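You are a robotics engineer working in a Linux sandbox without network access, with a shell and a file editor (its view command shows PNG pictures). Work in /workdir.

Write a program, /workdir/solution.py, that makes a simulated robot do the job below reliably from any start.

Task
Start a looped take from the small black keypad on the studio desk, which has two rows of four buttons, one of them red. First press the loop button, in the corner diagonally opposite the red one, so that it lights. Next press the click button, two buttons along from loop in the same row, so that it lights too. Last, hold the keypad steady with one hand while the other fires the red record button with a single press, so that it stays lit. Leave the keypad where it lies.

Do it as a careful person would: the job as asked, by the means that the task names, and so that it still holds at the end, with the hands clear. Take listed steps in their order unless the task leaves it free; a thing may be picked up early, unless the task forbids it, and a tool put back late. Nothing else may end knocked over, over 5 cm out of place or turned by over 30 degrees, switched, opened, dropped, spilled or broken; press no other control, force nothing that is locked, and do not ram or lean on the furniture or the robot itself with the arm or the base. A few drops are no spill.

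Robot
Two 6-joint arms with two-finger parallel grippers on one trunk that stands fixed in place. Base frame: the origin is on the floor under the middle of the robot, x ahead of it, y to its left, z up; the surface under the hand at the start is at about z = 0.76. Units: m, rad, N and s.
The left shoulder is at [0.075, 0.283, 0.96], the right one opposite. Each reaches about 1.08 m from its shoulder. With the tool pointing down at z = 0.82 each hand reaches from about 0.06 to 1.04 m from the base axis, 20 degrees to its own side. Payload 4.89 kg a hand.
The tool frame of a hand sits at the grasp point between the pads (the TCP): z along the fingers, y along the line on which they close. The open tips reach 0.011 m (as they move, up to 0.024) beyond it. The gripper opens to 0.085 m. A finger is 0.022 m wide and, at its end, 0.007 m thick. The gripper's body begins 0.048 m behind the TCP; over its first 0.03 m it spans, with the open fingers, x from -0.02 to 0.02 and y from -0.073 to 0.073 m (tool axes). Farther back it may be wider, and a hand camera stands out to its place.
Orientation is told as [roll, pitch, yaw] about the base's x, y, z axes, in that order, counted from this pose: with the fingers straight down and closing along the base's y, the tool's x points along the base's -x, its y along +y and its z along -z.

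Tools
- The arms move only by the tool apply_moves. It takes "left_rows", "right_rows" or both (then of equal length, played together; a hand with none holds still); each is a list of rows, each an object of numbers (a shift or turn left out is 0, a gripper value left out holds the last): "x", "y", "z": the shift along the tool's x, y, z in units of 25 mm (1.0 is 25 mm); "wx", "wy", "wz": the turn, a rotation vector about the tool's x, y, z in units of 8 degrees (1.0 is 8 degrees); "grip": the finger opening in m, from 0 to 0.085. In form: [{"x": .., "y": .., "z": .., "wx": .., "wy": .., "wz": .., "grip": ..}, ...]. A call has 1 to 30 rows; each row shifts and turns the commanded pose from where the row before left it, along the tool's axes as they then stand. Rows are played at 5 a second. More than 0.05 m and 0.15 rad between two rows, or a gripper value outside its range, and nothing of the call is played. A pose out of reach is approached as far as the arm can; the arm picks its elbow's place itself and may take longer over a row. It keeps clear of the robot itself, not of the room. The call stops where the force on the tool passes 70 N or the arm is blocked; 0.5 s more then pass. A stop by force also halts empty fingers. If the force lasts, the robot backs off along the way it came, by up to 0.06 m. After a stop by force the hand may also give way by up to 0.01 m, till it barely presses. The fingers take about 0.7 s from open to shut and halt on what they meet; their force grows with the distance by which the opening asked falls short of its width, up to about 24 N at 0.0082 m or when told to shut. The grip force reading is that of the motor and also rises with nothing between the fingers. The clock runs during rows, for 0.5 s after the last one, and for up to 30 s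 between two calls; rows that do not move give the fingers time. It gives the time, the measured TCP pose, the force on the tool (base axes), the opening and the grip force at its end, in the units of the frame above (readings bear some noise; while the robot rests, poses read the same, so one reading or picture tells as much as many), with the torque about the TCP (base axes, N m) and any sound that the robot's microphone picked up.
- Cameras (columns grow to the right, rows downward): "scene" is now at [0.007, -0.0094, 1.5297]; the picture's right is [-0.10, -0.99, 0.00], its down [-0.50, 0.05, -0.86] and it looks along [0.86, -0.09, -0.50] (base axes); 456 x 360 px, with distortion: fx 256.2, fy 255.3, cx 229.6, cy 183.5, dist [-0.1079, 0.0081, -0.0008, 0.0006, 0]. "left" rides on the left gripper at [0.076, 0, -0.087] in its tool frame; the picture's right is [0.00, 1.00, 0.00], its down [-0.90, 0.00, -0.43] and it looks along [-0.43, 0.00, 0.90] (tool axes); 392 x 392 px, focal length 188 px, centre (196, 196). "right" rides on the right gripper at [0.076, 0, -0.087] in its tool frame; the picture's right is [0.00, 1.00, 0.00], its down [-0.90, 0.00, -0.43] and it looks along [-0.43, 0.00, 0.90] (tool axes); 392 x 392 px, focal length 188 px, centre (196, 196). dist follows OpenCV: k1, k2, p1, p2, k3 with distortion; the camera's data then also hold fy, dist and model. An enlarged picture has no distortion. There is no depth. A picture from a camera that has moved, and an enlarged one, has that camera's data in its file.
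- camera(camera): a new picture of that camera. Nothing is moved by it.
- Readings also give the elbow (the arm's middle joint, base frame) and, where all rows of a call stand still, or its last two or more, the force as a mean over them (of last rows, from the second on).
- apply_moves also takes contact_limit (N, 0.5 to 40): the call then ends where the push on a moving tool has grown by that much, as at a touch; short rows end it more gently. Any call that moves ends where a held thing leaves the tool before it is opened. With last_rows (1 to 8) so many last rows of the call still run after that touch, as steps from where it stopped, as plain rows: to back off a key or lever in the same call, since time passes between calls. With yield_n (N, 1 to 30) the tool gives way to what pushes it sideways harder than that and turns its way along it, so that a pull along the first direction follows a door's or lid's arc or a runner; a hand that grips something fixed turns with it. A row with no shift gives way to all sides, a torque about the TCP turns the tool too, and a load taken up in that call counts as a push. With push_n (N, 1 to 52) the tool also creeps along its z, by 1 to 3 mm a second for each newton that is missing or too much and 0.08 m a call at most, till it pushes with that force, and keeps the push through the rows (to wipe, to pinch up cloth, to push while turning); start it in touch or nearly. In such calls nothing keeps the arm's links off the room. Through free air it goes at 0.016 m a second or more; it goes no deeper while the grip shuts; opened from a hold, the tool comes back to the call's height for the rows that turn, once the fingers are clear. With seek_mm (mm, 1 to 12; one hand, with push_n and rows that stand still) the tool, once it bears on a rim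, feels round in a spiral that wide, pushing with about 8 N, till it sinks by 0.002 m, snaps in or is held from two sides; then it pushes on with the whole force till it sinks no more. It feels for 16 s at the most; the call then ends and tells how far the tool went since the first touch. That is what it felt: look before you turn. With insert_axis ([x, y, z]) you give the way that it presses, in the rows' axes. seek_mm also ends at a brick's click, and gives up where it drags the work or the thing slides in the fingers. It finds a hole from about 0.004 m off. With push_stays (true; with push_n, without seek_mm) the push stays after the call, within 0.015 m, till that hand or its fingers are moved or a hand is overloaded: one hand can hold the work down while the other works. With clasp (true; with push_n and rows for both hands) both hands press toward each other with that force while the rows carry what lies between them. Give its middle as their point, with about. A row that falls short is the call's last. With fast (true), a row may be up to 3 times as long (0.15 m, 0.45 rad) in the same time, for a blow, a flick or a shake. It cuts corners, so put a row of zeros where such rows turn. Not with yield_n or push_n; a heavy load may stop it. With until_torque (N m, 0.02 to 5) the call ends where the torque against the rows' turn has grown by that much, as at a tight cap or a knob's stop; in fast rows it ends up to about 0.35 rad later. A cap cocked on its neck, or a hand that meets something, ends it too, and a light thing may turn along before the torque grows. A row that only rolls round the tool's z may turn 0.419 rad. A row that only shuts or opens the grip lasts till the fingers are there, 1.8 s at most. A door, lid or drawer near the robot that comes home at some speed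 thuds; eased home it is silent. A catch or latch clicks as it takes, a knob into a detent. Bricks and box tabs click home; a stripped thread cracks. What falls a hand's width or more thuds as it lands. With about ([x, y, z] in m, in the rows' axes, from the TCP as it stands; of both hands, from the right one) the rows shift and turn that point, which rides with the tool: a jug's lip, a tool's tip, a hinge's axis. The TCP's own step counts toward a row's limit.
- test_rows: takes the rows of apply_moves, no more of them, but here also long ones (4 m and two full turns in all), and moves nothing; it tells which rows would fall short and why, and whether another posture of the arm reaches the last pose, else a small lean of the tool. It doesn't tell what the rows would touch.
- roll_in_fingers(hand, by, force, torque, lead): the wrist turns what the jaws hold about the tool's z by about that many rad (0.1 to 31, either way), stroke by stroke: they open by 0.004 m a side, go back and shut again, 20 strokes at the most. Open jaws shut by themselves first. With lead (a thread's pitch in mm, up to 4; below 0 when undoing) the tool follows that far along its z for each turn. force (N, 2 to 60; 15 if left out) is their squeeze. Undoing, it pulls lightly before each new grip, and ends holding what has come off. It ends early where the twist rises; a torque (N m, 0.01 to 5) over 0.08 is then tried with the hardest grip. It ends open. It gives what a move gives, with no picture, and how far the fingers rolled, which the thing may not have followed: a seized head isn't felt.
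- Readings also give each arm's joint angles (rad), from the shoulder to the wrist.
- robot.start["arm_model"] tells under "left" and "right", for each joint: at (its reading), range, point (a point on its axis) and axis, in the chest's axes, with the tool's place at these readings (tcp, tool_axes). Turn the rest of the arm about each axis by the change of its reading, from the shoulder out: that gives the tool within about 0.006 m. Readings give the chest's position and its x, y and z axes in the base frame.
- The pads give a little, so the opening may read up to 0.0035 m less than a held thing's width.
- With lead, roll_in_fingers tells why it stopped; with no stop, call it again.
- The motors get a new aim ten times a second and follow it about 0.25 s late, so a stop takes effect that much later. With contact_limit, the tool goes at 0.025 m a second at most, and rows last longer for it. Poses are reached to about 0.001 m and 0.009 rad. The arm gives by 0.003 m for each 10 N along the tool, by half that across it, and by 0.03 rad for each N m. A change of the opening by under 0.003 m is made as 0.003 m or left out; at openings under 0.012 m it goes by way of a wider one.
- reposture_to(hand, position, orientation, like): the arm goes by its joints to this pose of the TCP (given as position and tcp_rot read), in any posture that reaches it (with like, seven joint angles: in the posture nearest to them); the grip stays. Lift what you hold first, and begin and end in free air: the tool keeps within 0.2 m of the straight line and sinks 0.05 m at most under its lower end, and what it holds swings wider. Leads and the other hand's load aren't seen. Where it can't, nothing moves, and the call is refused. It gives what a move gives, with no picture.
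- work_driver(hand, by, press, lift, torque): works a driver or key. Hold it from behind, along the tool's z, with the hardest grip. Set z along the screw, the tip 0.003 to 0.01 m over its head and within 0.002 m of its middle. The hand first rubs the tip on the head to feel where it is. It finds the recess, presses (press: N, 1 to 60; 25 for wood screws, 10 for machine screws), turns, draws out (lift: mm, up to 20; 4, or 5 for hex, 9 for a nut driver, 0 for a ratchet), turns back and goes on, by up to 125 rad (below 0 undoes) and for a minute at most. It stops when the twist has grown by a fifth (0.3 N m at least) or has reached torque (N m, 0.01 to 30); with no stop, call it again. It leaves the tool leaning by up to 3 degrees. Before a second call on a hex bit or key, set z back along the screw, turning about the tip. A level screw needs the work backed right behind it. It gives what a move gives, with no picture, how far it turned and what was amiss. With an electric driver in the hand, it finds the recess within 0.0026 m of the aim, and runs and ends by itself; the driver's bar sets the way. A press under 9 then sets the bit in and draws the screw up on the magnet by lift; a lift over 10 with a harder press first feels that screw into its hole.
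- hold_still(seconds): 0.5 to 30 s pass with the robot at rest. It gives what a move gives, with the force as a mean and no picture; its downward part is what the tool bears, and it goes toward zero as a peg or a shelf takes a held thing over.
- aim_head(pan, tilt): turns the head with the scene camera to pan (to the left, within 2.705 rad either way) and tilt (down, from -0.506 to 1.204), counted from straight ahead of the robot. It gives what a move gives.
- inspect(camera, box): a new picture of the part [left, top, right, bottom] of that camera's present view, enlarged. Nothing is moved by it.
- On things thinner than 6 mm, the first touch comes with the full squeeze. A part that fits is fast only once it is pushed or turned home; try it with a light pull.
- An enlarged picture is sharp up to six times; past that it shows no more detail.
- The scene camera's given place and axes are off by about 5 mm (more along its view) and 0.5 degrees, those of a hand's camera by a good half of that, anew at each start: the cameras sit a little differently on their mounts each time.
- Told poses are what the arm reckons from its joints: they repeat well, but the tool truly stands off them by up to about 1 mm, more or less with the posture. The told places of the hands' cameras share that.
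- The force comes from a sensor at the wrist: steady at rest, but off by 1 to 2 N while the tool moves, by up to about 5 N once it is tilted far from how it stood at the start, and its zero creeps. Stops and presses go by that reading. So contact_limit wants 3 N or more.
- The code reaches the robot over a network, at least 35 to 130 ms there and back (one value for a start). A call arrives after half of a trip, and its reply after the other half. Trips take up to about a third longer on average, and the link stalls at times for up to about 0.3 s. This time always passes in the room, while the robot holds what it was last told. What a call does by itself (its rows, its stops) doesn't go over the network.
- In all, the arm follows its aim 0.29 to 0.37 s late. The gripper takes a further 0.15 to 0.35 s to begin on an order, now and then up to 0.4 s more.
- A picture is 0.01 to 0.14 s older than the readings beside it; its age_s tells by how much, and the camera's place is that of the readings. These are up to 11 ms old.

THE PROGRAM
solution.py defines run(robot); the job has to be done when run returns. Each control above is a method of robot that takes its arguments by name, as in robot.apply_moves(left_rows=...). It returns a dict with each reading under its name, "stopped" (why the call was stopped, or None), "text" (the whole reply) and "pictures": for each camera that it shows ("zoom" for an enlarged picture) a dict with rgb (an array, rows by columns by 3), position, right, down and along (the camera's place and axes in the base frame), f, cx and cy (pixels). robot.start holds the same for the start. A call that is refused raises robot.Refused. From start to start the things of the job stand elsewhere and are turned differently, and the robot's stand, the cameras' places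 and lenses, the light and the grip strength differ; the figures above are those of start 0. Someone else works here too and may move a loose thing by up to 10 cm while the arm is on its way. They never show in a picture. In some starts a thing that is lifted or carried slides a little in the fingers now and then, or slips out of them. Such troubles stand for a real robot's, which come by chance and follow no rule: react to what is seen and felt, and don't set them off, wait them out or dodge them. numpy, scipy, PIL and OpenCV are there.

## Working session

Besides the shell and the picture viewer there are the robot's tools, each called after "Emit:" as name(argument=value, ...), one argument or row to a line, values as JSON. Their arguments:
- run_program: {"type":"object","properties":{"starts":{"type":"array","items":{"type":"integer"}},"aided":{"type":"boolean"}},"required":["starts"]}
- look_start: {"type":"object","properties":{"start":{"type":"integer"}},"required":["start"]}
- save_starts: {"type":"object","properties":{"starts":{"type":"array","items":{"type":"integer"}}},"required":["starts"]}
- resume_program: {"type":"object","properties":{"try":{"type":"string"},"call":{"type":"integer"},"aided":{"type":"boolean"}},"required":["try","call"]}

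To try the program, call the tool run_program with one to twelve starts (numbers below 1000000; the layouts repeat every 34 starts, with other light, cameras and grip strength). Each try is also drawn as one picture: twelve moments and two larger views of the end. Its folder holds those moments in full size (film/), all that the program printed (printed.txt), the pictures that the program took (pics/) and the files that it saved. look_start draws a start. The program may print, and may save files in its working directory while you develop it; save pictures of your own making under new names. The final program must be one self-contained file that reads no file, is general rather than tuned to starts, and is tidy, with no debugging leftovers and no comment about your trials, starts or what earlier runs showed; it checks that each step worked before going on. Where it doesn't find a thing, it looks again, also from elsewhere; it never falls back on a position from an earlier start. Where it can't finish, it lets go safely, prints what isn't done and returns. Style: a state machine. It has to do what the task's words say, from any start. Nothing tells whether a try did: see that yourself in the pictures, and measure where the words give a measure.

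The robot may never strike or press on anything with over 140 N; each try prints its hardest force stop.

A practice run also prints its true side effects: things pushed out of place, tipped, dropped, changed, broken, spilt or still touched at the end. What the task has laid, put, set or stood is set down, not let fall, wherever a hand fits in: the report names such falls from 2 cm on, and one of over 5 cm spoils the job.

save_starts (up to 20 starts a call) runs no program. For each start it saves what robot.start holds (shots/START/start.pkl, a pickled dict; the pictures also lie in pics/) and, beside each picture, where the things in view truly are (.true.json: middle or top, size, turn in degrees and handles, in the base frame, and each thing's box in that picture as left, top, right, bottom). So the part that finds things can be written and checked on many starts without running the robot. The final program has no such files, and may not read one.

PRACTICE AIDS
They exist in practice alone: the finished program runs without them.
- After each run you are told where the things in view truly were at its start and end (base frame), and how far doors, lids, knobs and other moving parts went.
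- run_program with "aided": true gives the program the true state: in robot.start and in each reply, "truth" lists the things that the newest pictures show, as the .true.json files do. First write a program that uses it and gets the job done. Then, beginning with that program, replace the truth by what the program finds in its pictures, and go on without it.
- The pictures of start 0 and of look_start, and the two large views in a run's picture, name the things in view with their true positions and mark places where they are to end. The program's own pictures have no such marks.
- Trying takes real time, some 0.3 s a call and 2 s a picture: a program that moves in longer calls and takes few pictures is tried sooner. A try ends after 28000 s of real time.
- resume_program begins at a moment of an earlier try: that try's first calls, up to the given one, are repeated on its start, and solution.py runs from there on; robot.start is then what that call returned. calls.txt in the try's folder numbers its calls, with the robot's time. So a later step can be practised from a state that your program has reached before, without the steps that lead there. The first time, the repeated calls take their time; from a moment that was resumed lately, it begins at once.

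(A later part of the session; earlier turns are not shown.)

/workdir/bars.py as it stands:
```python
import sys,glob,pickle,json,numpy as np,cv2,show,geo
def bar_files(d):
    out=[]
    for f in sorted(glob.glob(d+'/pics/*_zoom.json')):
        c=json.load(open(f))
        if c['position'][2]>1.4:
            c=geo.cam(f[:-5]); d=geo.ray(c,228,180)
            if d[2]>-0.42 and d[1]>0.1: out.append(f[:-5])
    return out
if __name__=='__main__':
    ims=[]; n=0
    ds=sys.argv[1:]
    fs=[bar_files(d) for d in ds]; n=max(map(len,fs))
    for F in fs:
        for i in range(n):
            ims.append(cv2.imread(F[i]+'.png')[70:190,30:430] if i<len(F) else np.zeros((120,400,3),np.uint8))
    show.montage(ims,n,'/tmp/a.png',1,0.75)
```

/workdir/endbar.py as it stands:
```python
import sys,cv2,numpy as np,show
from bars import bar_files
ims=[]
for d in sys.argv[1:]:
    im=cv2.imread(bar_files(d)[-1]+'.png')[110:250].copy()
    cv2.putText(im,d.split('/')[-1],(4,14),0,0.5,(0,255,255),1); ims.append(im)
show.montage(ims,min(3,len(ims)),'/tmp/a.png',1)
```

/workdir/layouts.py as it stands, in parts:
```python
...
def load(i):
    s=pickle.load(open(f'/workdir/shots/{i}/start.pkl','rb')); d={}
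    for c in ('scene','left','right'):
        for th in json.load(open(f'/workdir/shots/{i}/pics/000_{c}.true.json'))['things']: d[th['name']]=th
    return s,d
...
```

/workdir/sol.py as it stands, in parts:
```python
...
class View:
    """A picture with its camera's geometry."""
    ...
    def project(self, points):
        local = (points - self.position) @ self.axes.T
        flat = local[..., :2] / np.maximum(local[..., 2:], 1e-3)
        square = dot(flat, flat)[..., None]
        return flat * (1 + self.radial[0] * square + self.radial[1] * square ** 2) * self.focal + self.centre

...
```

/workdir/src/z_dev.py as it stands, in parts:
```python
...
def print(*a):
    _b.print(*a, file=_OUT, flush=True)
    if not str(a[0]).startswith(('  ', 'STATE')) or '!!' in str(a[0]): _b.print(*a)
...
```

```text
truly, at the end (base frame, m): transport loop button middle [0.879, 0.181, 0.781], slid to -0.0 (shut 0.0, open 0.003); transport click button middle [0.882, 0.129, 0.781], slid to -0.0 (shut 0.0, open 0.003); transport keypad middle [0.898, 0.143, 0.774], turned -87.0 degrees; transport record button middle [0.918, 0.105, 0.787], slid to -0.0 (shut 0.0, open 0.003); keyboard number pad plus key middle [0.785, 0.292, 0.77], slid to -0.0 (shut 0.0, open 0.002); save key middle [0.811, 0.412, 0.77], slid to -0.0 (shut 0.0, open 0.002); computer keyboard middle [0.812, 0.495, 0.764], turned -91.0 degrees; computer mouse middle [0.755, 0.155, 0.773], turned -125.0 degrees; equaliser bite knob middle [0.931, -0.282, 0.821], turned to 135.0 degrees (shut 0.0, open 270.0); transport mark button middle [0.88, 0.155, 0.781], slid to -0.0 (shut 0.0, open 0.003); transport rewind button middle [0.914, 0.183, 0.787], slid to -0.0 (shut 0.0, open 0.003); transport stop button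 middle [0.916, 0.157, 0.787], slid to -0.0 (shut 0.0, open 0.003); transport bounce button middle [0.883, 0.103, 0.781], slid to -0.0 (shut 0.0, open 0.003); transport play button middle [0.917, 0.131, 0.787], slid to -0.0 (shut 0.0, open 0.003)
truly, parts that move: transport loop button slides from 0 (shut) to 3 (open) mm: -0 at the start, -0 to -0 on the way, -0 at the end; keyboard arrow right key slides from 0 (shut) to 2 (open) mm: -0 at the start, -0 to -0 on the way, -0 at the end; keyboard arrow down key slides from 0 (shut) to 2 (open) mm: -0 at the start, -0 to -0 on the way, -0 at the end; keyboard number pad point key slides from 0 (shut) to 2 (open) mm: -0 at the start, -0 to -0 on the way, -0 at the end; keyboard number pad 0 key slides from 0 (shut) to 2 (open) mm: -0 at the start, -0 to -0 on the way, -0 at the end; keyboard arrow left key slides from 0 (shut) to 2 (open) mm: -0 at the start, -0 to -0 on the way, -0 at the end; keyboard number pad plus key slides from 0 (shut) to 2 (open) mm: -0 at the start, -0 to -0 on the way, -0 at the end; keyboard arrow up key slides from 0 (shut) to 2 (open) mm: -0 at the start, -0 to -0 on the way, -0 at the end
The looped take is running.

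start 412: the program ran to its end; ended at 116 s after 54 calls; force stops 0; side effects: none; picture: runs/019_start412/film.png
truly, at the start (base frame, m): transport loop button middle [0.89, 0.01, 0.781], slid to -0.0 (shut 0.0, open 0.003); transport click button middle [0.94, 0.027, 0.781], slid to -0.0 (shut 0.0, open 0.003); transport keypad middle [0.922, 0.039, 0.774], turned 18.0 degrees; keyboard arrow right key middle [0.763, 0.365, 0.77], slid to -0.0 (shut 0.0, open 0.002); keyboard number pad plus key middle [0.785, 0.292, 0.77], slid to -0.0 (shut 0.0, open 0.002); keyboard number pad point key middle [0.785, 0.316, 0.77], slid to -0.0 (shut 0.0, open 0.002); keyboard arrow down key middle [0.763, 0.389, 0.77], slid to -0.0 (shut 0.0, open 0.002); keyboard number pad 0 key middle [0.786, 0.34, 0.77], slid to -0.0 (shut 0.0, open 0.002); keyboard arrow left key middle [0.764, 0.413, 0.77], slid to -0.0 (shut 0.0, open 0.002); computer mouse middle [0.755, 0.155, 0.773], turned -125.0 degrees; keyboard number pad 3 key middle [0.808, 0.292, 0.77], slid to -0.0 (shut 0.0, open 0.002); keyboard arrow up key middle [0.787, 0.388, 0.77], slid to -0.0 (shut 0.0, open 0.002); keyboard number pad 2 key middle [0.809, 0.316, 0.77], slid to -0.0 (shut 0.0, open 0.002); keyboard number pad 1 key middle [0.809, 0.34, 0.77], slid to -0.0 (shut 0.0, open 0.002); keyboard number pad 6 key middle [0.831, 0.291, 0.77], slid to -0.0 (shut 0.0, open 0.002); keyboard number pad 5 key middle [0.832, 0.315, 0.77], slid to -0.0 (shut 0.0, open 0.002)
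truly, at the end (base frame, m): transport loop button middle [0.89, 0.01, 0.781], slid to -0.0 (shut 0.0, open 0.003); transport click button middle [0.94, 0.027, 0.781], slid to -0.0 (shut 0.0, open 0.003); transport keypad middle [0.922, 0.039, 0.774], turned 18.0 degrees; save key middle [0.811, 0.412, 0.77], slid to -0.0 (shut 0.0, open 0.002); computer keyboard middle [0.812, 0.495, 0.764], turned -91.0 degrees; computer mouse middle [0.755, 0.155, 0.773], turned -125.0 degrees; equaliser bite knob middle [0.931, -0.282, 0.821], turned to 135.0 degrees (shut 0.0, open 270.0); equaliser body knob middle [0.948, -0.227, 0.821], turned to 135.0 degrees (shut 0.0, open 270.0)
truly, parts that move: transport loop button slides from 0 (shut) to 3 (open) mm: -0 at the start, -0 to -0 on the way, -0 at the end; transport click button slides from 0 (shut) to 3 (open) mm: -0 at the start, -0 to -0 on the way, -0 at the end; keyboard arrow right key slides from 0 (shut) to 2 (open) mm: -0 at the start, -0 to -0 on the way, -0 at the end; keyboard number pad plus key slides from 0 (shut) to 2 (open) mm: -0 at the start, -0 to -0 on the way, -0 at the end; keyboard number pad point key slides from 0 (shut) to 2 (open) mm: -0 at the start, -0 to -0 on the way, -0 at the end; keyboard arrow down key slides from 0 (shut) to 2 (open) mm: -0 at the start, -0 to -0 on the way, -0 at the end; keyboard number pad 0 key slides from 0 (shut) to 2 (open) mm: -0 at the start, -0 to -0 on the way, -0 at the end; keyboard arrow left key slides from 0 (shut) to 2 (open) mm: -0 at the start, -0 to -0 on the way, -0 at the end
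The looped take is running.

start 413: the program ran to its end; ended at 119 s after 54 calls; force stops 0; side effects: none; picture: runs/019_start413/film.png
truly, at the start (base frame, m): transport keypad middle [0.909, 0.076, 0.774], turned 6.0 degrees; transport record button middle [0.946, 0.098, 0.787], slid to -0.0 (shut 0.0, open 0.003); keyboard number pad plus key middle [0.785, 0.292, 0.77], slid to -0.0 (shut 0.0, open 0.002); keyboard number pad point key middle [0.785, 0.316, 0.77], slid to -0.0 (shut 0.0, open 0.002); computer mouse middle [0.755, 0.155, 0.773], turned -125.0 degrees; keyboard arrow right key middle [0.763, 0.365, 0.77], slid to -0.0 (shut 0.0, open 0.002); keyboard number pad 0 key middle [0.786, 0.34, 0.77], slid to -0.0 (shut 0.0, open 0.002); keyboard number pad 3 key middle [0.808, 0.292, 0.77], slid to -0.0 (shut 0.0, open 0.002); keyboard number pad 2 key middle [0.808, 0.316, 0.77], slid to -0.0 (shut 0.0, open 0.002); keyboard arrow down key middle [0.763, 0.389, 0.77], slid to -0.0 (shut 0.0, open 0.002); keyboard number pad 1 key middle [0.809, 0.34, 0.77], slid to -0.0 (shut 0.0, open 0.002); keyboard number pad 6 key middle [0.831, 0.292, 0.77], slid to -0.0 (shut 0.0, open 0.002); keyboard arrow up key middle [0.787, 0.388, 0.77], slid to -0.0 (shut 0.0, open 0.002); keyboard number pad 5 key middle [0.832, 0.316, 0.77], slid to -0.0 (shut 0.0, open 0.002); keyboard arrow left key middle [0.764, 0.413, 0.77], slid to -0.0 (shut 0.0, open 0.002); keyboard number pad 4 key middle [0.832, 0.34, 0.77], slid to -0.0 (shut 0.0, open 0.002)
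truly, at the end (base frame, m): transport loop button middle [0.872, 0.055, 0.781], slid to -0.0 (shut 0.0, open 0.003); transport click button middle [0.924, 0.06, 0.781], slid to -0.0 (shut 0.0, open 0.003); transport keypad middle [0.909, 0.076, 0.774], turned 6.0 degrees; transport record button middle [0.946, 0.099, 0.787], slid to -0.0 (shut 0.0, open 0.003); save key middle [0.811, 0.412, 0.77], slid to -0.0 (shut 0.0, open 0.002); computer keyboard middle [0.812, 0.495, 0.764], turned -91.0 degrees; computer mouse middle [0.755, 0.155, 0.773], turned -125.0 degrees; equaliser bite knob middle [0.931, -0.282, 0.821], turned to 135.0 degrees (shut 0.0, open 270.0); equaliser body knob middle [0.948, -0.226, 0.821], turned to 135.0 degrees (shut 0.0, open 270.0); transport rewind button middle [0.868, 0.09, 0.787], slid to -0.0 (shut 0.0, open 0.003)
truly, parts that move: transport record button slides from 0 (shut) to 3 (open) mm: -0 at the start, -0 to -0 on the way, -0 at the end; keyboard number pad plus key slides from 0 (shut) to 2 (open) mm: -0 at the start, -0 to -0 on the way, -0 at the end; keyboard number pad point key slides from 0 (shut) to 2 (open) mm: -0 at the start, -0 to -0 on the way, -0 at the end; keyboard arrow right key slides from 0 (shut) to 2 (open) mm: -0 at the start, -0 to -0 on the way, -0 at the end; keyboard number pad 0 key slides from 0 (shut) to 2 (open) mm: -0 at the start, -0 to -0 on the way, -0 at the end; keyboard number pad 3 key slides from 0 (shut) to 2 (open) mm: -0 at the start, -0 to -0 on the way, -0 at the end; keyboard number pad 2 key slides from 0 (shut) to 2 (open) mm: -0 at the start, -0 to -0 on the way, -0 at the end; keyboard arrow down key slides from 0 (shut) to 2 (open) mm: -0 at the start, -0 to -0 on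 the way, -0 at the end
The looped take is running.

start 414: the program ran to its end; ended at 114 s after 56 calls; force stops 0; side effects: none; picture: runs/019_start414/film.png
truly, at the start (base frame, m): transport loop button middle [1.018, 0.112, 0.781], slid to -0.0 (shut 0.0, open 0.003); transport keypad middle [0.985, 0.085, 0.774], turned -165.0 degrees; keyboard arrow right key middle [0.813, 0.415, 0.77], slid to -0.0 (shut 0.0, open 0.002); keyboard arrow down key middle [0.813, 0.439, 0.77], slid to -0.0 (shut 0.0, open 0.002); keyboard number pad plus key middle [0.835, 0.342, 0.77], slid to -0.0 (shut 0.0, open 0.002); keyboard number pad point key middle [0.835, 0.366, 0.77], slid to -0.0 (shut 0.0, open 0.002); equaliser air knob middle [0.964, -0.288, 0.821], turned to 135.0 degrees (shut 0.0, open 270.0); keyboard number pad 0 key middle [0.836, 0.39, 0.77], slid to -0.0 (shut 0.0, open 0.002); keyboard arrow left key middle [0.814, 0.463, 0.77], slid to -0.0 (shut 0.0, open 0.002); equaliser bite knob middle [0.981, -0.232, 0.821], turned to 135.0 degrees (shut 0.0, open 270.0); computer mouse middle [0.805, 0.205, 0.773], turned -125.0 degrees; keyboard arrow up key middle [0.837, 0.438, 0.77], slid to -0.0 (shut 0.0, open 0.002); keyboard number pad 3 key middle [0.858, 0.342, 0.77], slid to -0.0 (shut 0.0, open 0.002); keyboard number pad 2 key middle [0.859, 0.366, 0.77], slid to -0.0 (shut 0.0, open 0.002); keyboard number pad 1 key middle [0.859, 0.39, 0.77], slid to -0.0 (shut 0.0, open 0.002); equaliser body knob middle [0.998, -0.177, 0.821], turned to 135.0 degrees (shut 0.0, open 270.0)
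truly, at the end (base frame, m): transport loop button middle [1.019, 0.111, 0.781], slid to -0.0 (shut 0.0, open 0.003); transport click button middle [0.968, 0.098, 0.781], slid to -0.0 (shut 0.0, open 0.003); transport keypad middle [0.985, 0.085, 0.774], turned -165.0 degrees; transport record button middle [0.952, 0.057, 0.787], slid to -0.0 (shut 0.0, open 0.003); computer mouse middle [0.805, 0.205, 0.773], turned -125.0 degrees; save key middle [0.861, 0.462, 0.77], slid to -0.0 (shut 0.0, open 0.002); computer keyboard middle [0.862, 0.545, 0.764], turned -91.0 degrees; equaliser air knob middle [0.964, -0.288, 0.821], turned to 135.0 degrees (shut 0.0, open 270.0)
truly, parts that move: transport loop button slides from 0 (shut) to 3 (open) mm: -0 at the start, -0 to -0 on the way, -0 at the end; keyboard arrow right key slides from 0 (shut) to 2 (open) mm: -0 at the start, -0 to -0 on the way, -0 at the end; keyboard arrow down key slides from 0 (shut) to 2 (open) mm: -0 at the start, -0 to -0 on the way, -0 at the end; keyboard number pad plus key slides from 0 (shut) to 2 (open) mm: -0 at the start, -0 to -0 on the way, -0 at the end; keyboard number pad point key slides from 0 (shut) to 2 (open) mm: -0 at the start, -0 to -0 on the way, -0 at the end; equaliser air knob turns from 0 (shut) to 270 (open) degrees: 135 at the start, 135 to 135 on the way, 135 at the end; keyboard number pad 0 key slides from 0 (shut) to 2 (open) mm: -0 at the start, -0 to -0 on the way, -0 at the end; keyboard arrow left key slides from 0 (shut) to 2 (open) mm: -0 at the start, -0 to -0 on the way, -0 at the end
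The looped take is running.

start 415: the program ran to its end; ended at 113 s after 54 calls; force stops 0; side effects: none; picture: runs/019_start415/film.png
truly, at the start (base frame, m): transport keypad middle [0.977, -0.004, 0.774], turned 36.0 degrees; computer mouse middle [0.805, 0.105, 0.773], turned -125.0 degrees; keyboard number pad plus key middle [0.835, 0.242, 0.77], slid to -0.0 (shut 0.0, open 0.002); keyboard arrow right key middle [0.813, 0.315, 0.77], slid to -0.0 (shut 0.0, open 0.002); keyboard number pad point key middle [0.835, 0.266, 0.77], slid to -0.0 (shut 0.0, open 0.002); keyboard number pad 0 key middle [0.836, 0.29, 0.77], slid to -0.0 (shut 0.0, open 0.002); keyboard arrow down key middle [0.813, 0.339, 0.77], slid to -0.0 (shut 0.0, open 0.002); keyboard number pad 3 key middle [0.858, 0.242, 0.77], slid to -0.0 (shut 0.0, open 0.002); keyboard number pad 2 key middle [0.859, 0.266, 0.77], slid to -0.0 (shut 0.0, open 0.002); keyboard arrow left key middle [0.814, 0.363, 0.77], slid to -0.0 (shut 0.0, open 0.002); keyboard number pad 1 key middle [0.859, 0.29, 0.77], slid to -0.0 (shut 0.0, open 0.002); keyboard arrow up key middle [0.837, 0.338, 0.77], slid to -0.0 (shut 0.0, open 0.002); keyboard number pad 6 key middle [0.881, 0.241, 0.77], slid to -0.0 (shut 0.0, open 0.002); keyboard number pad 5 key middle [0.882, 0.265, 0.77], slid to -0.0 (shut 0.0, open 0.002); keyboard number pad 4 key middle [0.882, 0.289, 0.77], slid to -0.0 (shut 0.0, open 0.002); undo key middle [0.814, 0.411, 0.77], slid to -0.0 (shut 0.0, open 0.002)
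truly, at the end (base frame, m): transport loop button middle [0.955, -0.041, 0.781], slid to -0.0 (shut 0.0, open 0.003); transport click button middle [0.998, -0.011, 0.781], slid to -0.0 (shut 0.0, open 0.003); transport keypad middle [0.977, -0.004, 0.774], turned 36.0 degrees; undo key middle [0.814, 0.411, 0.77], slid to -0.0 (shut 0.0, open 0.002); computer keyboard middle [0.862, 0.445, 0.764], turned -91.0 degrees; computer mouse middle [0.805, 0.105, 0.773], turned -125.0 degrees
truly, parts that move: keyboard number pad plus key slides from 0 (shut) to 2 (open) mm: -0 at the start, -0 to -0 on the way, -0 at the end; keyboard arrow right key slides from 0 (shut) to 2 (open) mm: -0 at the start, -0 to -0 on the way, -0 at the end; keyboard number pad point key slides from 0 (shut) to 2 (open) mm: -0 at the start, -0 to -0 on the way, -0 at the end; keyboard number pad 0 key slides from 0 (shut) to 2 (open) mm: -0 at the start, -0 to -0 on the way, -0 at the end; keyboard arrow down key slides from 0 (shut) to 2 (open) mm: -0 at the start, -0 to -0 on the way, -0 at the end; keyboard number pad 3 key slides from 0 (shut) to 2 (open) mm: -0 at the start, -0 to -0 on the way, -0 at the end; keyboard number pad 2 key slides from 0 (shut) to 2 (open) mm: -0 at the start, -0 to -0 on the way, -0 at the end; keyboard arrow left key slides from 0 (shut) to 2 (open) mm: -0 at the start, -0 to -0 on the way, -0 at the end
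The looped take is running.

start 416: the program ran to its end; ended at 120 s after 54 calls; force stops 0; side effects: none; picture: runs/019_start416/film.png
truly, at the start (base frame, m): transport loop button middle [0.883, 0.055, 0.781], slid to -0.0 (shut 0.0, open 0.003); transport keypad middle [0.926, 0.056, 0.774], turned -22.0 degrees; equaliser bite knob middle [0.931, -0.282, 0.821], turned to 135.0 degrees (shut 0.0, open 270.0); equaliser body knob middle [0.948, -0.227, 0.821], turned to 135.0 degrees (shut 0.0, open 270.0); equaliser air knob middle [0.914, -0.338, 0.821], turned to 135.0 degrees (shut 0.0, open 270.0); equaliser bass knob middle [0.965, -0.171, 0.821], turned to 135.0 degrees (shut 0.0, open 270.0); computer mouse middle [0.755, 0.155, 0.773], turned -125.0 degrees; keyboard number pad plus key middle [0.785, 0.292, 0.77], slid to -0.0 (shut 0.0, open 0.002); compressor ratio dial middle [1.016, -0.271, 0.866], turned to 0.0 degrees (shut 0.0, open 180.0); compressor attack dial middle [0.999, -0.328, 0.866], turned to 0.0 degrees (shut 0.0, open 180.0); keyboard number pad point key middle [0.785, 0.316, 0.77], slid to -0.0 (shut 0.0, open 0.002); compressor threshold knob middle [1.034, -0.213, 0.866], turned to 0.0 degrees (shut 0.0, open 270.0); keyboard arrow right key middle [0.763, 0.365, 0.77], slid to -0.0 (shut 0.0, open 0.002); keyboard number pad 0 key middle [0.786, 0.34, 0.77], slid to -0.0 (shut 0.0, open 0.002); keyboard number pad 3 key middle [0.808, 0.292, 0.77], slid to -0.0 (shut 0.0, open 0.002); keyboard number pad 2 key middle [0.809, 0.316, 0.77], slid to -0.0 (shut 0.0, open 0.002)
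truly, at the end (base frame, m): transport loop button middle [0.884, 0.055, 0.781], slid to -0.0 (shut 0.0, open 0.003); transport click button middle [0.932, 0.035, 0.781], slid to -0.0 (shut 0.0, open 0.003); transport keypad middle [0.926, 0.056, 0.774], turned -22.0 degrees; transport record button middle [0.969, 0.058, 0.787], slid to -0.0 (shut 0.0, open 0.003); computer keyboard middle [0.812, 0.495, 0.764], turned -91.0 degrees; computer mouse middle [0.755, 0.155, 0.773], turned -125.0 degrees; equaliser bite knob middle [0.931, -0.282, 0.821], turned to 135.0 degrees (shut 0.0, open 270.0); equaliser body knob middle [0.948, -0.227, 0.821], turned to 135.0 degrees (shut 0.0, open 270.0)
truly, parts that move: transport loop button slides from 0 (shut) to 3 (open) mm: -0 at the start, -0 to -0 on the way, -0 at the end; equaliser bite knob turns from 0 (shut) to 270 (open) degrees: 135 at the start, 135 to 135 on the way, 135 at the end; equaliser body knob turns from 0 (shut) to 270 (open) degrees: 135 at the start, 135 to 135 on the way, 135 at the end; equaliser air knob turns from 0 (shut) to 270 (open) degrees: 135 at the start, 135 to 135 on the way, 135 at the end; equaliser bass knob turns from 0 (shut) to 270 (open) degrees: 135 at the start, 135 to 135 on the way, 135 at the end; keyboard number pad plus key slides from 0 (shut) to 2 (open) mm: -0 at the start, -0 to -0 on the way, -0 at the end; compressor ratio dial turns from 0 (shut) to 180 (open) degrees: 0 at the start, 0 to 0 on the way, 0 at the end; compressor attack dial turns from 0 (shut) to 180 (open) degrees: 0 at the start, 0 to 0 on the way, 0 at the end
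The looped take is running.

start 417: the program ran to its end; ended at 115 s after 53 calls; force stops 0; side effects: none; picture: runs/019_start417/film.png
truly, at the start (base frame, m): transport click button middle [0.939, 0.005, 0.781], slid to -0.0 (shut 0.0, open 0.003); transport keypad middle [0.959, 0.014, 0.774], turned -104.0 degrees; transport record button middle [0.968, -0.028, 0.787], slid to -0.0 (shut 0.0, open 0.003); computer mouse middle [0.805, 0.105, 0.773], turned -125.0 degrees; keyboard number pad plus key middle [0.835, 0.242, 0.77], slid to -0.0 (shut 0.0, open 0.002); keyboard arrow right key middle [0.813, 0.315, 0.77], slid to -0.0 (shut 0.0, open 0.002); keyboard number pad point key middle [0.835, 0.266, 0.77], slid to -0.0 (shut 0.0, open 0.002); keyboard number pad 0 key middle [0.836, 0.29, 0.77], slid to -0.0 (shut 0.0, open 0.002); keyboard arrow down key middle [0.813, 0.339, 0.77], slid to -0.0 (shut 0.0, open 0.002); keyboard number pad 3 key middle [0.858, 0.242, 0.77], slid to -0.0 (shut 0.0, open 0.002); keyboard number pad 2 key middle [0.859, 0.266, 0.77], slid to -0.0 (shut 0.0, open 0.002); keyboard arrow left key middle [0.814, 0.363, 0.77], slid to -0.0 (shut 0.0, open 0.002); keyboard arrow up key middle [0.837, 0.338, 0.77], slid to -0.0 (shut 0.0, open 0.002); keyboard number pad 1 key middle [0.859, 0.29, 0.77], slid to -0.0 (shut 0.0, open 0.002); keyboard number pad 6 key middle [0.881, 0.241, 0.77], slid to -0.0 (shut 0.0, open 0.002); keyboard number pad 5 key middle [0.882, 0.265, 0.77], slid to -0.0 (shut 0.0, open 0.002)
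truly, at the end (base frame, m): transport loop button middle [0.952, 0.056, 0.781], slid to -0.0 (shut 0.0, open 0.003); transport click button middle [0.94, 0.005, 0.781], slid to -0.0 (shut 0.0, open 0.003); transport keypad middle [0.96, 0.014, 0.774], turned -104.0 degrees; transport record button middle [0.968, -0.029, 0.787], slid to -0.0 (shut 0.0, open 0.003); undo key middle [0.814, 0.411, 0.77], slid to -0.0 (shut 0.0, open 0.002); save key middle [0.861, 0.362, 0.77], slid to -0.0 (shut 0.0, open 0.002); computer keyboard middle [0.862, 0.445, 0.764], turned -91.0 degrees; keyboard number pad 6 key middle [0.881, 0.241, 0.77], slid to -0.0 (shut 0.0, open 0.002); keyboard number pad 9 key middle [0.904, 0.241, 0.77], slid to -0.0 (shut 0.0, open 0.002); computer mouse middle [0.805, 0.105, 0.773], turned -125.0 degrees; equaliser air knob middle [0.964, -0.388, 0.821], turned to 135.0 degrees (shut 0.0, open 270.0); equaliser bite knob middle [0.981, -0.332, 0.821], turned to 135.0 degrees (shut 0.0, open 270.0); equaliser body knob middle [0.998, -0.277, 0.821], turned to 135.0 degrees (shut 0.0, open 270.0)
truly, parts that move: transport click button slides from 0 (shut) to 3 (open) mm: -0 at the start, -0 to -0 on the way, -0 at the end; transport record button slides from 0 (shut) to 3 (open) mm: -0 at the start, -0 to -0 on the way, -0 at the end; keyboard number pad plus key slides from 0 (shut) to 2 (open) mm: -0 at the start, -0 to -0 on the way, -0 at the end; keyboard arrow right key slides from 0 (shut) to 2 (open) mm: -0 at the start, -0 to -0 on the way, -0 at the end; keyboard number pad point key slides from 0 (shut) to 2 (open) mm: -0 at the start, -0 to -0 on the way, -0 at the end; keyboard number pad 0 key slides from 0 (shut) to 2 (open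) mm: -0 at the start, -0 to -0 on the way, -0 at the end; keyboard arrow down key slides from 0 (shut) to 2 (open) mm: -0 at the start, -0 to -0 on the way, -0 at the end; keyboard number pad 3 key slides from 0 (shut) to 2 (open) mm: -0 at the start, -0 to -0 on the way, -0 at the end
The looped take is running.

start 418: the program ran to its end; ended at 111 s after 54 calls; force stops 0; side effects: none; picture: runs/019_start418/film.png
truly, at the start (base frame, m): transport keypad middle [0.992, 0.105, 0.774], turned -115.0 degrees; keyboard arrow right key middle [0.813, 0.415, 0.77], slid to -0.0 (shut 0.0, open 0.002); keyboard arrow down key middle [0.813, 0.439, 0.77], slid to -0.0 (shut 0.0, open 0.002); keyboard number pad point key middle [0.835, 0.366, 0.77], slid to -0.0 (shut 0.0, open 0.002); keyboard number pad plus key middle [0.835, 0.342, 0.77], slid to -0.0 (shut 0.0, open 0.002); keyboard number pad 0 key middle [0.836, 0.39, 0.77], slid to -0.0 (shut 0.0, open 0.002); keyboard arrow left key middle [0.814, 0.463, 0.77], slid to -0.0 (shut 0.0, open 0.002); keyboard arrow up key middle [0.837, 0.438, 0.77], slid to -0.0 (shut 0.0, open 0.002); keyboard number pad 2 key middle [0.859, 0.366, 0.77], slid to -0.0 (shut 0.0, open 0.002); keyboard number pad 3 key middle [0.858, 0.342, 0.77], slid to -0.0 (shut 0.0, open 0.002); keyboard number pad 1 key middle [0.859, 0.39, 0.77], slid to -0.0 (shut 0.0, open 0.002); computer mouse middle [0.805, 0.205, 0.773], turned -125.0 degrees; undo key middle [0.814, 0.511, 0.77], slid to -0.0 (shut 0.0, open 0.002); keyboard number pad 5 key middle [0.882, 0.365, 0.77], slid to -0.0 (shut 0.0, open 0.002); keyboard number pad 6 key middle [0.881, 0.341, 0.77], slid to -0.0 (shut 0.0, open 0.002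); save key middle [0.861, 0.462, 0.77], slid to -0.0 (shut 0.0, open 0.002)
truly, at the end (base frame, m): transport loop button middle [0.993, 0.147, 0.781], slid to -0.0 (shut 0.0, open 0.003); transport click button middle [0.971, 0.1, 0.781], slid to -0.0 (shut 0.0, open 0.003); transport keypad middle [0.992, 0.105, 0.774], turned -115.0 degrees; transport record button middle [0.993, 0.062, 0.787], slid to -0.0 (shut 0.0, open 0.003); computer mouse middle [0.805, 0.205, 0.773], turned -125.0 degrees; save key middle [0.861, 0.462, 0.77], slid to -0.0 (shut 0.0, open 0.002); computer keyboard middle [0.862, 0.545, 0.764], turned -91.0 degrees; equaliser air knob middle [0.964, -0.288, 0.821], turned to 135.0 degrees (shut 0.0, open 270.0)
truly, parts that move: keyboard arrow right key slides from 0 (shut) to 2 (open) mm: -0 at the start, -0 to -0 on the way, -0 at the end; keyboard arrow down key slides from 0 (shut) to 2 (open) mm: -0 at the start, -0 to -0 on the way, -0 at the end; keyboard number pad point key slides from 0 (shut) to 2 (open) mm: -0 at the start, -0 to -0 on the way, -0 at the end; keyboard number pad plus key slides from 0 (shut) to 2 (open) mm: -0 at the start, -0 to -0 on the way, -0 at the end; keyboard number pad 0 key slides from 0 (shut) to 2 (open) mm: -0 at the start, -0 to -0 on the way, -0 at the end; keyboard arrow left key slides from 0 (shut) to 2 (open) mm: -0 at the start, -0 to -0 on the way, -0 at the end; keyboard arrow up key slides from 0 (shut) to 2 (open) mm: -0 at the start, -0 to -0 on the way, -0 at the end; keyboard number pad 2 key slides from 0 (shut) to 2 (open) mm: -0 at the start, -0 to -0 on the way, -0 at the end
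The looped take is running.

start 419: the program ran to its end; ended at 110 s after 54 calls; force stops 0; side effects: none; picture: runs/019_start419/film.png
truly, at the start (base frame, m): transport keypad middle [0.954, -0.003, 0.774], turned -165.0 degrees; keyboard arrow right key middle [0.763, 0.315, 0.77], slid to -0.0 (shut 0.0, open 0.002); keyboard arrow down key middle [0.763, 0.339, 0.77], slid to -0.0 (shut 0.0, open 0.002); keyboard arrow left key middle [0.764, 0.363, 0.77], slid to -0.0 (shut 0.0, open 0.002); keyboard number pad 0 key middle [0.786, 0.29, 0.77], slid to -0.0 (shut 0.0, open 0.002); keyboard number pad point key middle [0.785, 0.266, 0.77], slid to -0.0 (shut 0.0, open 0.002); keyboard arrow up key middle [0.787, 0.338, 0.77], slid to -0.0 (shut 0.0, open 0.002); keyboard number pad plus key middle [0.785, 0.242, 0.77], slid to -0.0 (shut 0.0, open 0.002); undo key middle [0.764, 0.411, 0.77], slid to -0.0 (shut 0.0, open 0.002); keyboard number pad 1 key middle [0.809, 0.29, 0.77], slid to -0.0 (shut 0.0, open 0.002); keyboard number pad 2 key middle [0.808, 0.266, 0.77], slid to -0.0 (shut 0.0, open 0.002); keyboard star key middle [0.788, 0.41, 0.77], slid to -0.0 (shut 0.0, open 0.002); keyboard number pad 3 key middle [0.808, 0.242, 0.77], slid to -0.0 (shut 0.0, open 0.002); save key middle [0.811, 0.362, 0.77], slid to -0.0 (shut 0.0, open 0.002); keyboard question mark key middle [0.788, 0.434, 0.77], slid to -0.0 (shut 0.0, open 0.002); keyboard number pad 4 key middle [0.832, 0.29, 0.77], slid to -0.0 (shut 0.0, open 0.002)
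truly, at the end (base frame, m): transport loop button middle [0.987, 0.024, 0.781], slid to -0.0 (shut 0.0, open 0.003); transport click button middle [0.937, 0.01, 0.781], slid to -0.0 (shut 0.0, open 0.003); transport keypad middle [0.954, -0.003, 0.774], turned -165.0 degrees; transport record button middle [0.921, -0.031, 0.787], slid to -0.0 (shut 0.0, open 0.003); computer keyboard middle [0.812, 0.445, 0.764], turned -91.0 degrees; computer mouse middle [0.755, 0.105, 0.773], turned -125.0 degrees; equaliser body knob middle [0.948, -0.276, 0.821], turned to 135.0 degrees (shut 0.0, open 270.0); equaliser bass knob middle [0.965, -0.221, 0.821], turned to 135.0 degrees (shut 0.0, open 270.0)
truly, parts that move: keyboard arrow right key slides from 0 (shut) to 2 (open) mm: -0 at the start, -0 to -0 on the way, -0 at the end; keyboard arrow down key slides from 0 (shut) to 2 (open) mm: -0 at the start, -0 to -0 on the way, -0 at the end; keyboard arrow left key slides from 0 (shut) to 2 (open) mm: -0 at the start, -0 to -0 on the way, -0 at the end; keyboard number pad 0 key slides from 0 (shut) to 2 (open) mm: -0 at the start, -0 to -0 on the way, -0 at the end; keyboard number pad point key slides from 0 (shut) to 2 (open) mm: -0 at the start, -0 to -0 on the way, -0 at the end; keyboard arrow up key slides from 0 (shut) to 2 (open) mm: -0 at the start, -0 to -0 on the way, -0 at the end; keyboard number pad plus key slides from 0 (shut) to 2 (open) mm: -0 at the start, -0 to -0 on the way, -0 at the end; undo key slides from 0 (shut) to 2 (open) mm: -0 at the start, -0 to -0 on the way, -0 at the end
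The looped take is running.
```

```bash
cd /workdir && python3 endbar.py runs/019_start4* && for d in runs/019_start4*; do echo "$d clicks: $(grep -ci 'heard.*click' $d/calls.txt)"; done; head -70 runs/019_start410/calls.txt | cut -c1-220
```

```text
runs/019_start408 clicks: 0
runs/019_start409 clicks: 0
runs/019_start410 clicks: 0
runs/019_start411 clicks: 0
runs/019_start412 clicks: 0
runs/019_start413 clicks: 0
runs/019_start414 clicks: 0
runs/019_start415 clicks: 0
runs/019_start416 clicks: 0
runs/019_start417 clicks: 0
runs/019_start418 clicks: 0
runs/019_start419 clicks: 0
1 2.3 s apply_moves
2 4.7 s apply_moves
3 5.8 s aim_head
4 5.9 s camera
5 7.8 s inspect
6 8.4 s inspect
7 15.3 s apply_moves
8 15.4 s camera
9 15.4 s inspect
10 21.6 s apply_moves
11 21.6 s camera
12 21.7 s inspect
13 23.6 s inspect
14 28.4 s apply_moves
15 28.4 s camera
16 28.5 s inspect
17 31.0 s apply_moves
18 31.1 s camera
19 31.1 s inspect
20 36.1 s apply_moves
21 37.5 s apply_moves
22 37.5 s inspect
23 42.1 s apply_moves
24 42.2 s camera
25 42.2 s inspect
26 44.6 s apply_moves
27 44.6 s camera
28 44.7 s inspect
29 49.3 s apply_moves
30 50.6 s apply_moves
31 50.6 s inspect
32 56.8 s apply_moves
33 69.0 s apply_moves
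34 72.9 s apply_moves
35 72.9 s camera
36 73.0 s inspect
37 75.5 s apply_moves
38 75.5 s camera
39 75.6 s inspect
40 78.7 s apply_moves
41 80.8 s apply_moves
42 85.9 s apply_moves
43 86.0 s camera
44 86.0 s inspect
45 88.4 s apply_moves
46 88.5 s camera
47 88.5 s inspect
48 93.0 s apply_moves
49 94.3 s apply_moves
50 99.4 s apply_moves
51 100.9 s apply_moves
52 104.9 s apply_moves
53 108.8 s apply_moves
54 108.8 s inspect
```

View /tmp/a.png

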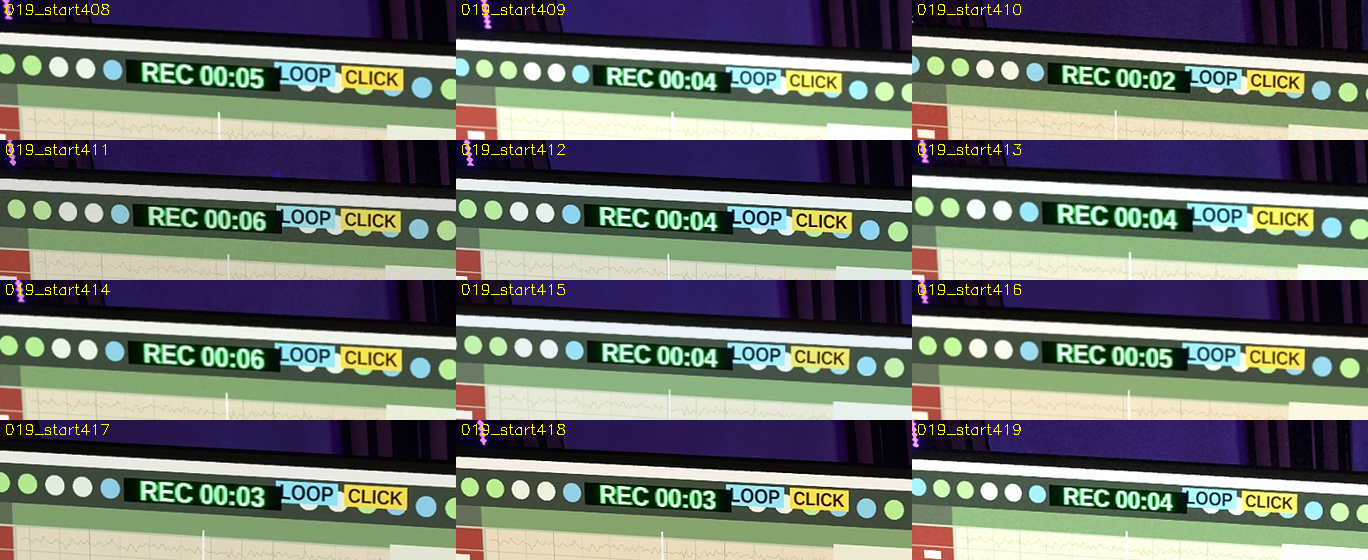

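View /workdir/runs/019_start410/film.png

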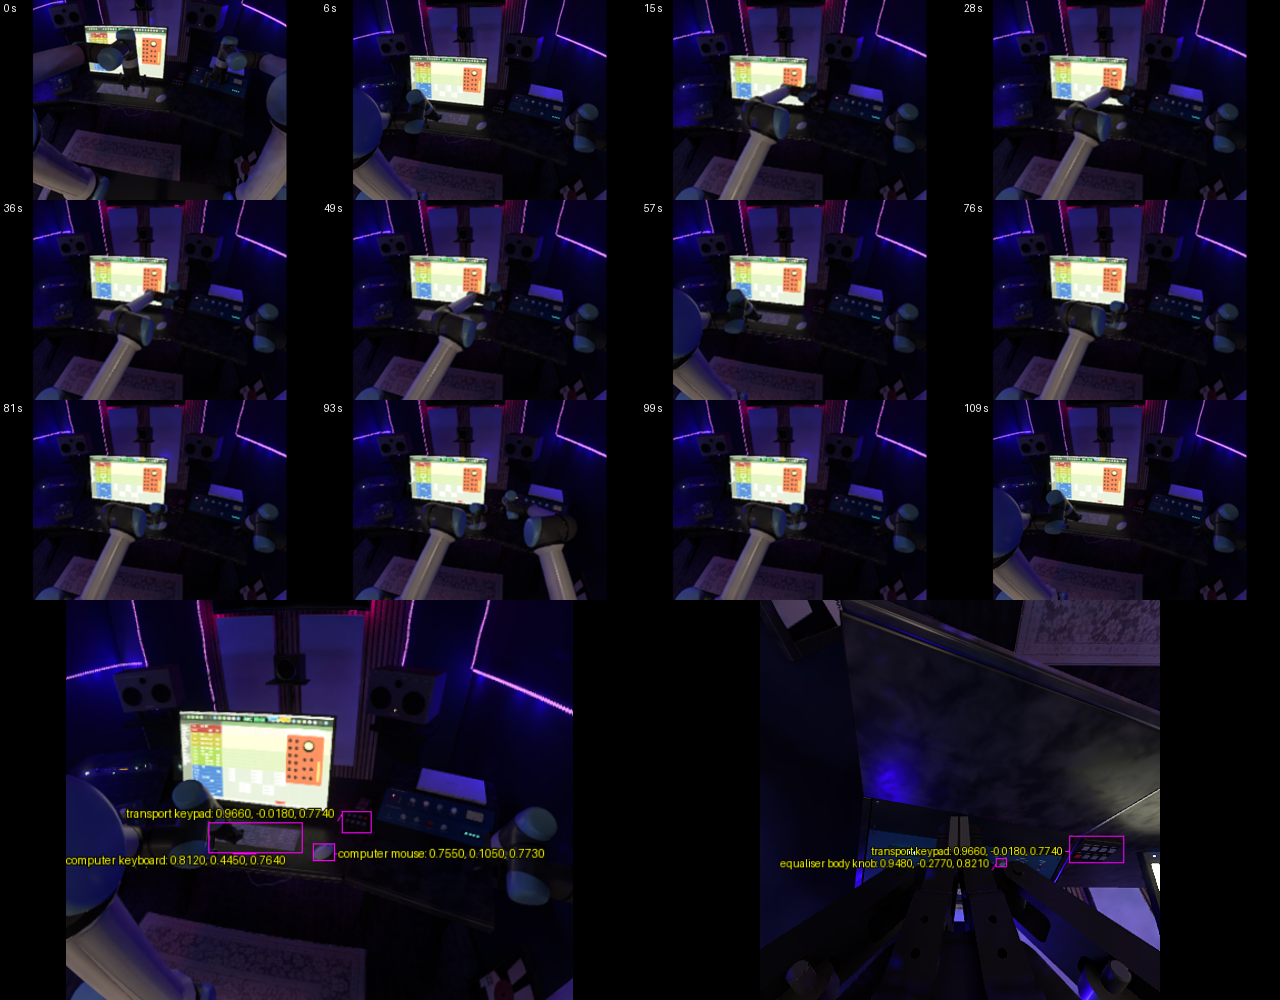

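```bash
cd /workdir && for d in runs/019_start4*; do echo "$d: $(tail -10 $d/calls.txt | awk '{printf "%s:%s(%s) ",$1,$2,substr($4,1,3)}')"; done; ls runs/019_start410/film runs/019_start410/pics | head -80; cat bars.py; cat src/z_dev.py
```

```text
runs/019_start408: 46:96.9(app) 47:97.0(cam) 48:97.1(ins) 49:101.9(app) 50:103.2(app) 51:110.6(app) 52:111.9(app) 53:116.5(app) 54:120.9(app) 55:121.1(ins) 
runs/019_start409: 45:90.4(app) 46:90.5(cam) 47:90.6(ins) 48:95.8(app) 49:97.2(app) 50:102.6(app) 51:106.4(app) 52:107.9(app) 53:113.9(app) 54:114.0(ins) 
runs/019_start410: 45:88.4(app) 46:88.5(cam) 47:88.5(ins) 48:93.0(app) 49:94.3(app) 50:99.4(app) 51:100.9(app) 52:104.9(app) 53:108.8(app) 54:108.8(ins) 
runs/019_start411: 47:91.4(cam) 48:91.5(ins) 49:96.5(app) 50:97.8(app) 51:103.0(app) 52:107.2(app) 53:108.7(app) 54:112.6(app) 55:116.3(app) 56:116.4(ins) 
runs/019_start412: 45:92.7(app) 46:92.8(cam) 47:92.9(ins) 48:97.6(app) 49:98.9(app) 50:106.5(app) 51:107.8(app) 52:111.6(app) 53:115.5(app) 54:115.6(ins) 
runs/019_start413: 45:95.0(app) 46:95.1(cam) 47:95.2(ins) 48:100.7(app) 49:102.0(app) 50:108.8(app) 51:110.2(app) 52:114.6(app) 53:118.8(app) 54:119.0(ins) 
runs/019_start414: 47:89.1(cam) 48:89.2(ins) 49:94.1(app) 50:95.5(app) 51:99.7(app) 52:103.8(app) 53:105.4(app) 54:109.7(app) 55:114.0(app) 56:114.1(ins) 
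runs/019_start415: 45:90.0(app) 46:90.0(cam) 47:90.1(ins) 48:94.8(app) 49:96.2(app) 50:101.2(app) 51:105.0(app) 52:106.4(app) 53:112.9(app) 54:113.0(ins) 
runs/019_start416: 45:95.7(app) 46:95.8(cam) 47:95.8(ins) 48:101.0(app) 49:102.3(app) 50:109.7(app) 51:111.0(app) 52:115.5(app) 53:119.8(app) 54:119.8(ins) 
runs/019_start417: 44:90.8(ins) 45:93.2(app) 46:93.3(cam) 47:93.4(ins) 48:98.3(app) 49:99.7(app) 50:106.4(app) 51:108.0(app) 52:114.7(app) 53:114.8(ins) 
runs/019_start418: 45:88.7(app) 46:88.8(cam) 47:88.9(ins) 48:93.9(app) 49:95.3(app) 50:101.1(app) 51:102.7(app) 52:106.7(app) 53:110.6(app) 54:110.8(ins) 
runs/019_start419: 45:86.7(app) 46:86.7(cam) 47:86.8(ins) 48:91.8(app) 49:93.1(app) 50:99.3(app) 51:100.8(app) 52:105.2(app) 53:109.7(app) 54:109.7(ins) 
runs/019_start410/film:
00_0s.png
01_6s.png
02_15s.png
03_28s.png
04_36s.png
05_49s.png
06_57s.png
07_76s.png
08_81s.png
09_93s.png
10_99s.png
11_109s.png

runs/019_start410/pics:
000_left.json
000_left.png
000_right.json
000_right.png
000_scene.json
000_scene.png
005_scene.json
005_scene.png
006_zoom.json
006_zoom.png
007_zoom.json
007_zoom.png
010_left.json
010_left.png
011_zoom.json
011_zoom.png
014_left.json
014_left.png
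015_zoom.json
015_zoom.png
016_zoom.json
016_zoom.png
019_left.json
019_left.png
020_zoom.json
020_zoom.png
022_left.json
022_left.png
023_zoom.json
023_zoom.png
027_zoom.json
027_zoom.png
030_left.json
030_left.png
031_zoom.json
031_zoom.png
033_left.json
033_left.png
034_zoom.json
034_zoom.png
038_zoom.json
038_zoom.png
044_left.json
044_left.png
045_zoom.json
045_zoom.png
048_left.json
048_left.png
049_zoom.json
049_zoom.png
055_right.json
055_right.png
056_zoom.json
056_zoom.png
058_right.json
058_right.png
059_zoom.json
059_zoom.png
069_zoom.json
069_zoom.png
import sys,glob,pickle,json,numpy as np,cv2,show,geo
def bar_files(d):
    out=[]
    for f in sorted(glob.glob(d+'/pics/*_zoom.json')):
        c=json.load(open(f))
        if c['position'][2]>1.4:
            c=geo.cam(f[:-5]); d=geo.ray(c,228,180)
            if d[2]>-0.42 and d[1]>0.1: out.append(f[:-5])
    return out
if __name__=='__main__':
    ims=[]; n=0
    ds=sys.argv[1:]
    fs=[bar_files(d) for d in ds]; n=max(map(len,fs))
    for F in fs:
        for i in range(n):
            ims.append(cv2.imread(F[i]+'.png')[70:190,30:430] if i<len(F) else np.zeros((120,400,3),np.uint8))
    show.montage(ims,n,'/tmp/a.png',1,0.75)


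# ================= DEV WRAPPER =================
import pickle, time as _time
np.set_printoptions(precision=4, suppress=True, linewidth=220)
_LOG = []
_OUT = open('dev.txt', 'w')
import builtins as _b
def print(*a):
    _b.print(*a, file=_OUT, flush=True)
    if not str(a[0]).startswith(('  ', 'STATE')) or '!!' in str(a[0]): _b.print(*a)
class _Spy:
    def __init__(s, robot):
        s._r = robot; s.start = robot.start; s.Refused = robot.Refused; s.n = 0; s.truth = None; s.t = 0
        s._truth(robot.start)
    def _truth(s, r):
        for th in r.get('truth') or []:
            if th['name'] == 'transport keypad': s.truth = (th['centre'], th['yaw'])
    def __getattr__(s, name):
        f = getattr(s._r, name)
        def g(**k):
            r = f(**k); s.n += 1; s._truth(r); s.t = r.get('time', s.t)
            _LOG.append((s.n, name, k, {a: b for a, b in r.items() if a not in ('pictures', 'truth')}, s.truth))
            if name in ('apply_moves', 'hold_still'):
                h = 'left' if 'left_rows' in k else 'right' if 'right_rows' in k else None
                extra = [l for l in r['text'].split('\n') if 'touch' in l or 'short' in l or 'push' in l]
                if h: print('  %d t%.1f %s %drows'%(s.n, r['time'], h, len(k[h+'_rows'])), r[h+'_position'], 'F', r['left_force'], r['right_force'], (r['stopped'] or '')[:90], r.get('heard',''), extra or '')
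                else: print('  %d t%.1f still'%(s.n, r['time']), r['left_force'], r['right_force'], [a for a in r if 'mean' in a])
            return r
        return g
def _wrap(cls, name, after=None):
    f = getattr(cls, name)
    def g(self, *a, **k):
        if after is None: print('STATE', name, 't%.1f' % _SPY.t)
        t0 = _time.process_time()
        try: out = f(self, *a, **k)
        except Exception as e:
            print('  !!', name, type(e).__name__, e); raise
        if after: after(self, a, out, _time.process_time() - t0)
        return out
    g.__name__ = name
    setattr(cls, name, g)
for _n in ('clear_view','survey','find','measure','switch_on','steady','record','take_stock','finish'):
    if hasattr(Job, _n): _wrap(Job, _n)
_find = find_keypad
def find_keypad(*a, **k):
    global _SEEN
    r = _find(*a, **k); _SEEN = r; return r
def _sight(self, a, out, dt):
    k = self.tracker.keypad.place
    e = _SPY.truth and np.array([1000*(k[0]-_SPY.truth[0][0]), 1000*(k[1]-_SPY.truth[0][1]), np.degrees(wrap(k[2]-np.radians(_SPY.truth[1])))]).round(1)
    print('  %d sight'%_SPY.n, a[0], out and ''.join(map(str, sorted(_SEEN[1]))), k, 'doubt %.4f' % self.tracker.doubt, 'ERR', e)
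_wrap(Rig, 'sight', _sight)
_wrap(Rig, 'play', lambda s, a, o, dt: _LOG.append(('play', a[0].name, a[1][-1], a[0].pose, s.tracker.state)))
_wrap(Planner, 'plan_press', lambda s, a, o, dt: print('  plan_press', o[0].name, o[1], '%.1fs' % dt))
_wrap(Planner, 'plan_look', lambda s, a, o, dt: print('  plan_look', o, '%.1fs' % dt))
_wrap(Planner, 'plan_hold', lambda s, a, o, dt: print('  plan_hold', o[0].name, *o[1:], '%.1fs' % dt))
_wrap(Monitor, 'read_bar', lambda s, a, o, dt: print('  bar', o))
_wrap(Job, 'place_furniture', lambda s, a, o, dt: print('  furniture', [(type(f).__name__, f.corner, f.axes[:, 0]) for f in s.planner.furniture]))
_run = run
def run(robot):
    global _SPY
    _SPY = _Spy(robot)
    try: _run(_SPY)
    finally: pickle.dump(_LOG, open('log.pkl', 'wb'))
```

```bash
cd /workdir && cp solution.py final_copy.py && python3 - <<'E'
import json,cv2
im=cv2.imread('runs/019_start410/film/09_93s.png'); print(im.shape)
print(json.load(open('runs/019_start410/pics/069_zoom.json')))
import sol,numpy as np
z=json.load(open('runs/019_start410/pics/069_zoom.json')); s=json.load(open('runs/019_start410/pics/005_scene.json'))
s['rgb']=np.zeros((360,456,3)); v=sol.View(s)
ray=np.array([(228-z['cx'])/z['f'],(180-z['cy'])/z['f'],1])@np.array([z['right'],z['down'],z['along']])
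c=v.project(v.position+ray); print(c)
box=[int(c[0]-45),int(c[1]-35),int(c[0]+45),int(c[1]+36)]
open('solution.py','w').write(f'''
import cv2,numpy as np
def run(robot):
    ims=[]
    for i in range(12):
        r=robot.inspect(camera="scene",box={box})
        h=robot.hold_still(seconds=1.5)
        im=np.ascontiguousarray(np.asarray(r["pictures"]["zoom"]["rgb"],np.uint8)[120:240,:,::-1])
        cv2.putText(im,"t=%.1f Fz L %.1f R %.1f"%(r.get("time",h["time"]-1.5),h["left_force"][2],h["right_force"][2]),(4,14),0,0.5,(0,255,255),1)
        ims.append(im)
    cv2.imwrite("watch.png",np.vstack([np.hstack(ims[i:i+3]) for i in range(0,12,3)]))
''')
E
```

```text
(400, 640, 3)
{'position': [0.0042, 0.0136, 1.5228], 'right': [0.1491, -0.9888, 0.0], 'down': [-0.5585, -0.0843, -0.8252], 'along': [0.816, 0.1231, -0.5648], 'f': 1328.0, 'cx': 549.0, 'cy': 620.9, 'age_s': 0.125}
[172.5610521  105.63319787]
```

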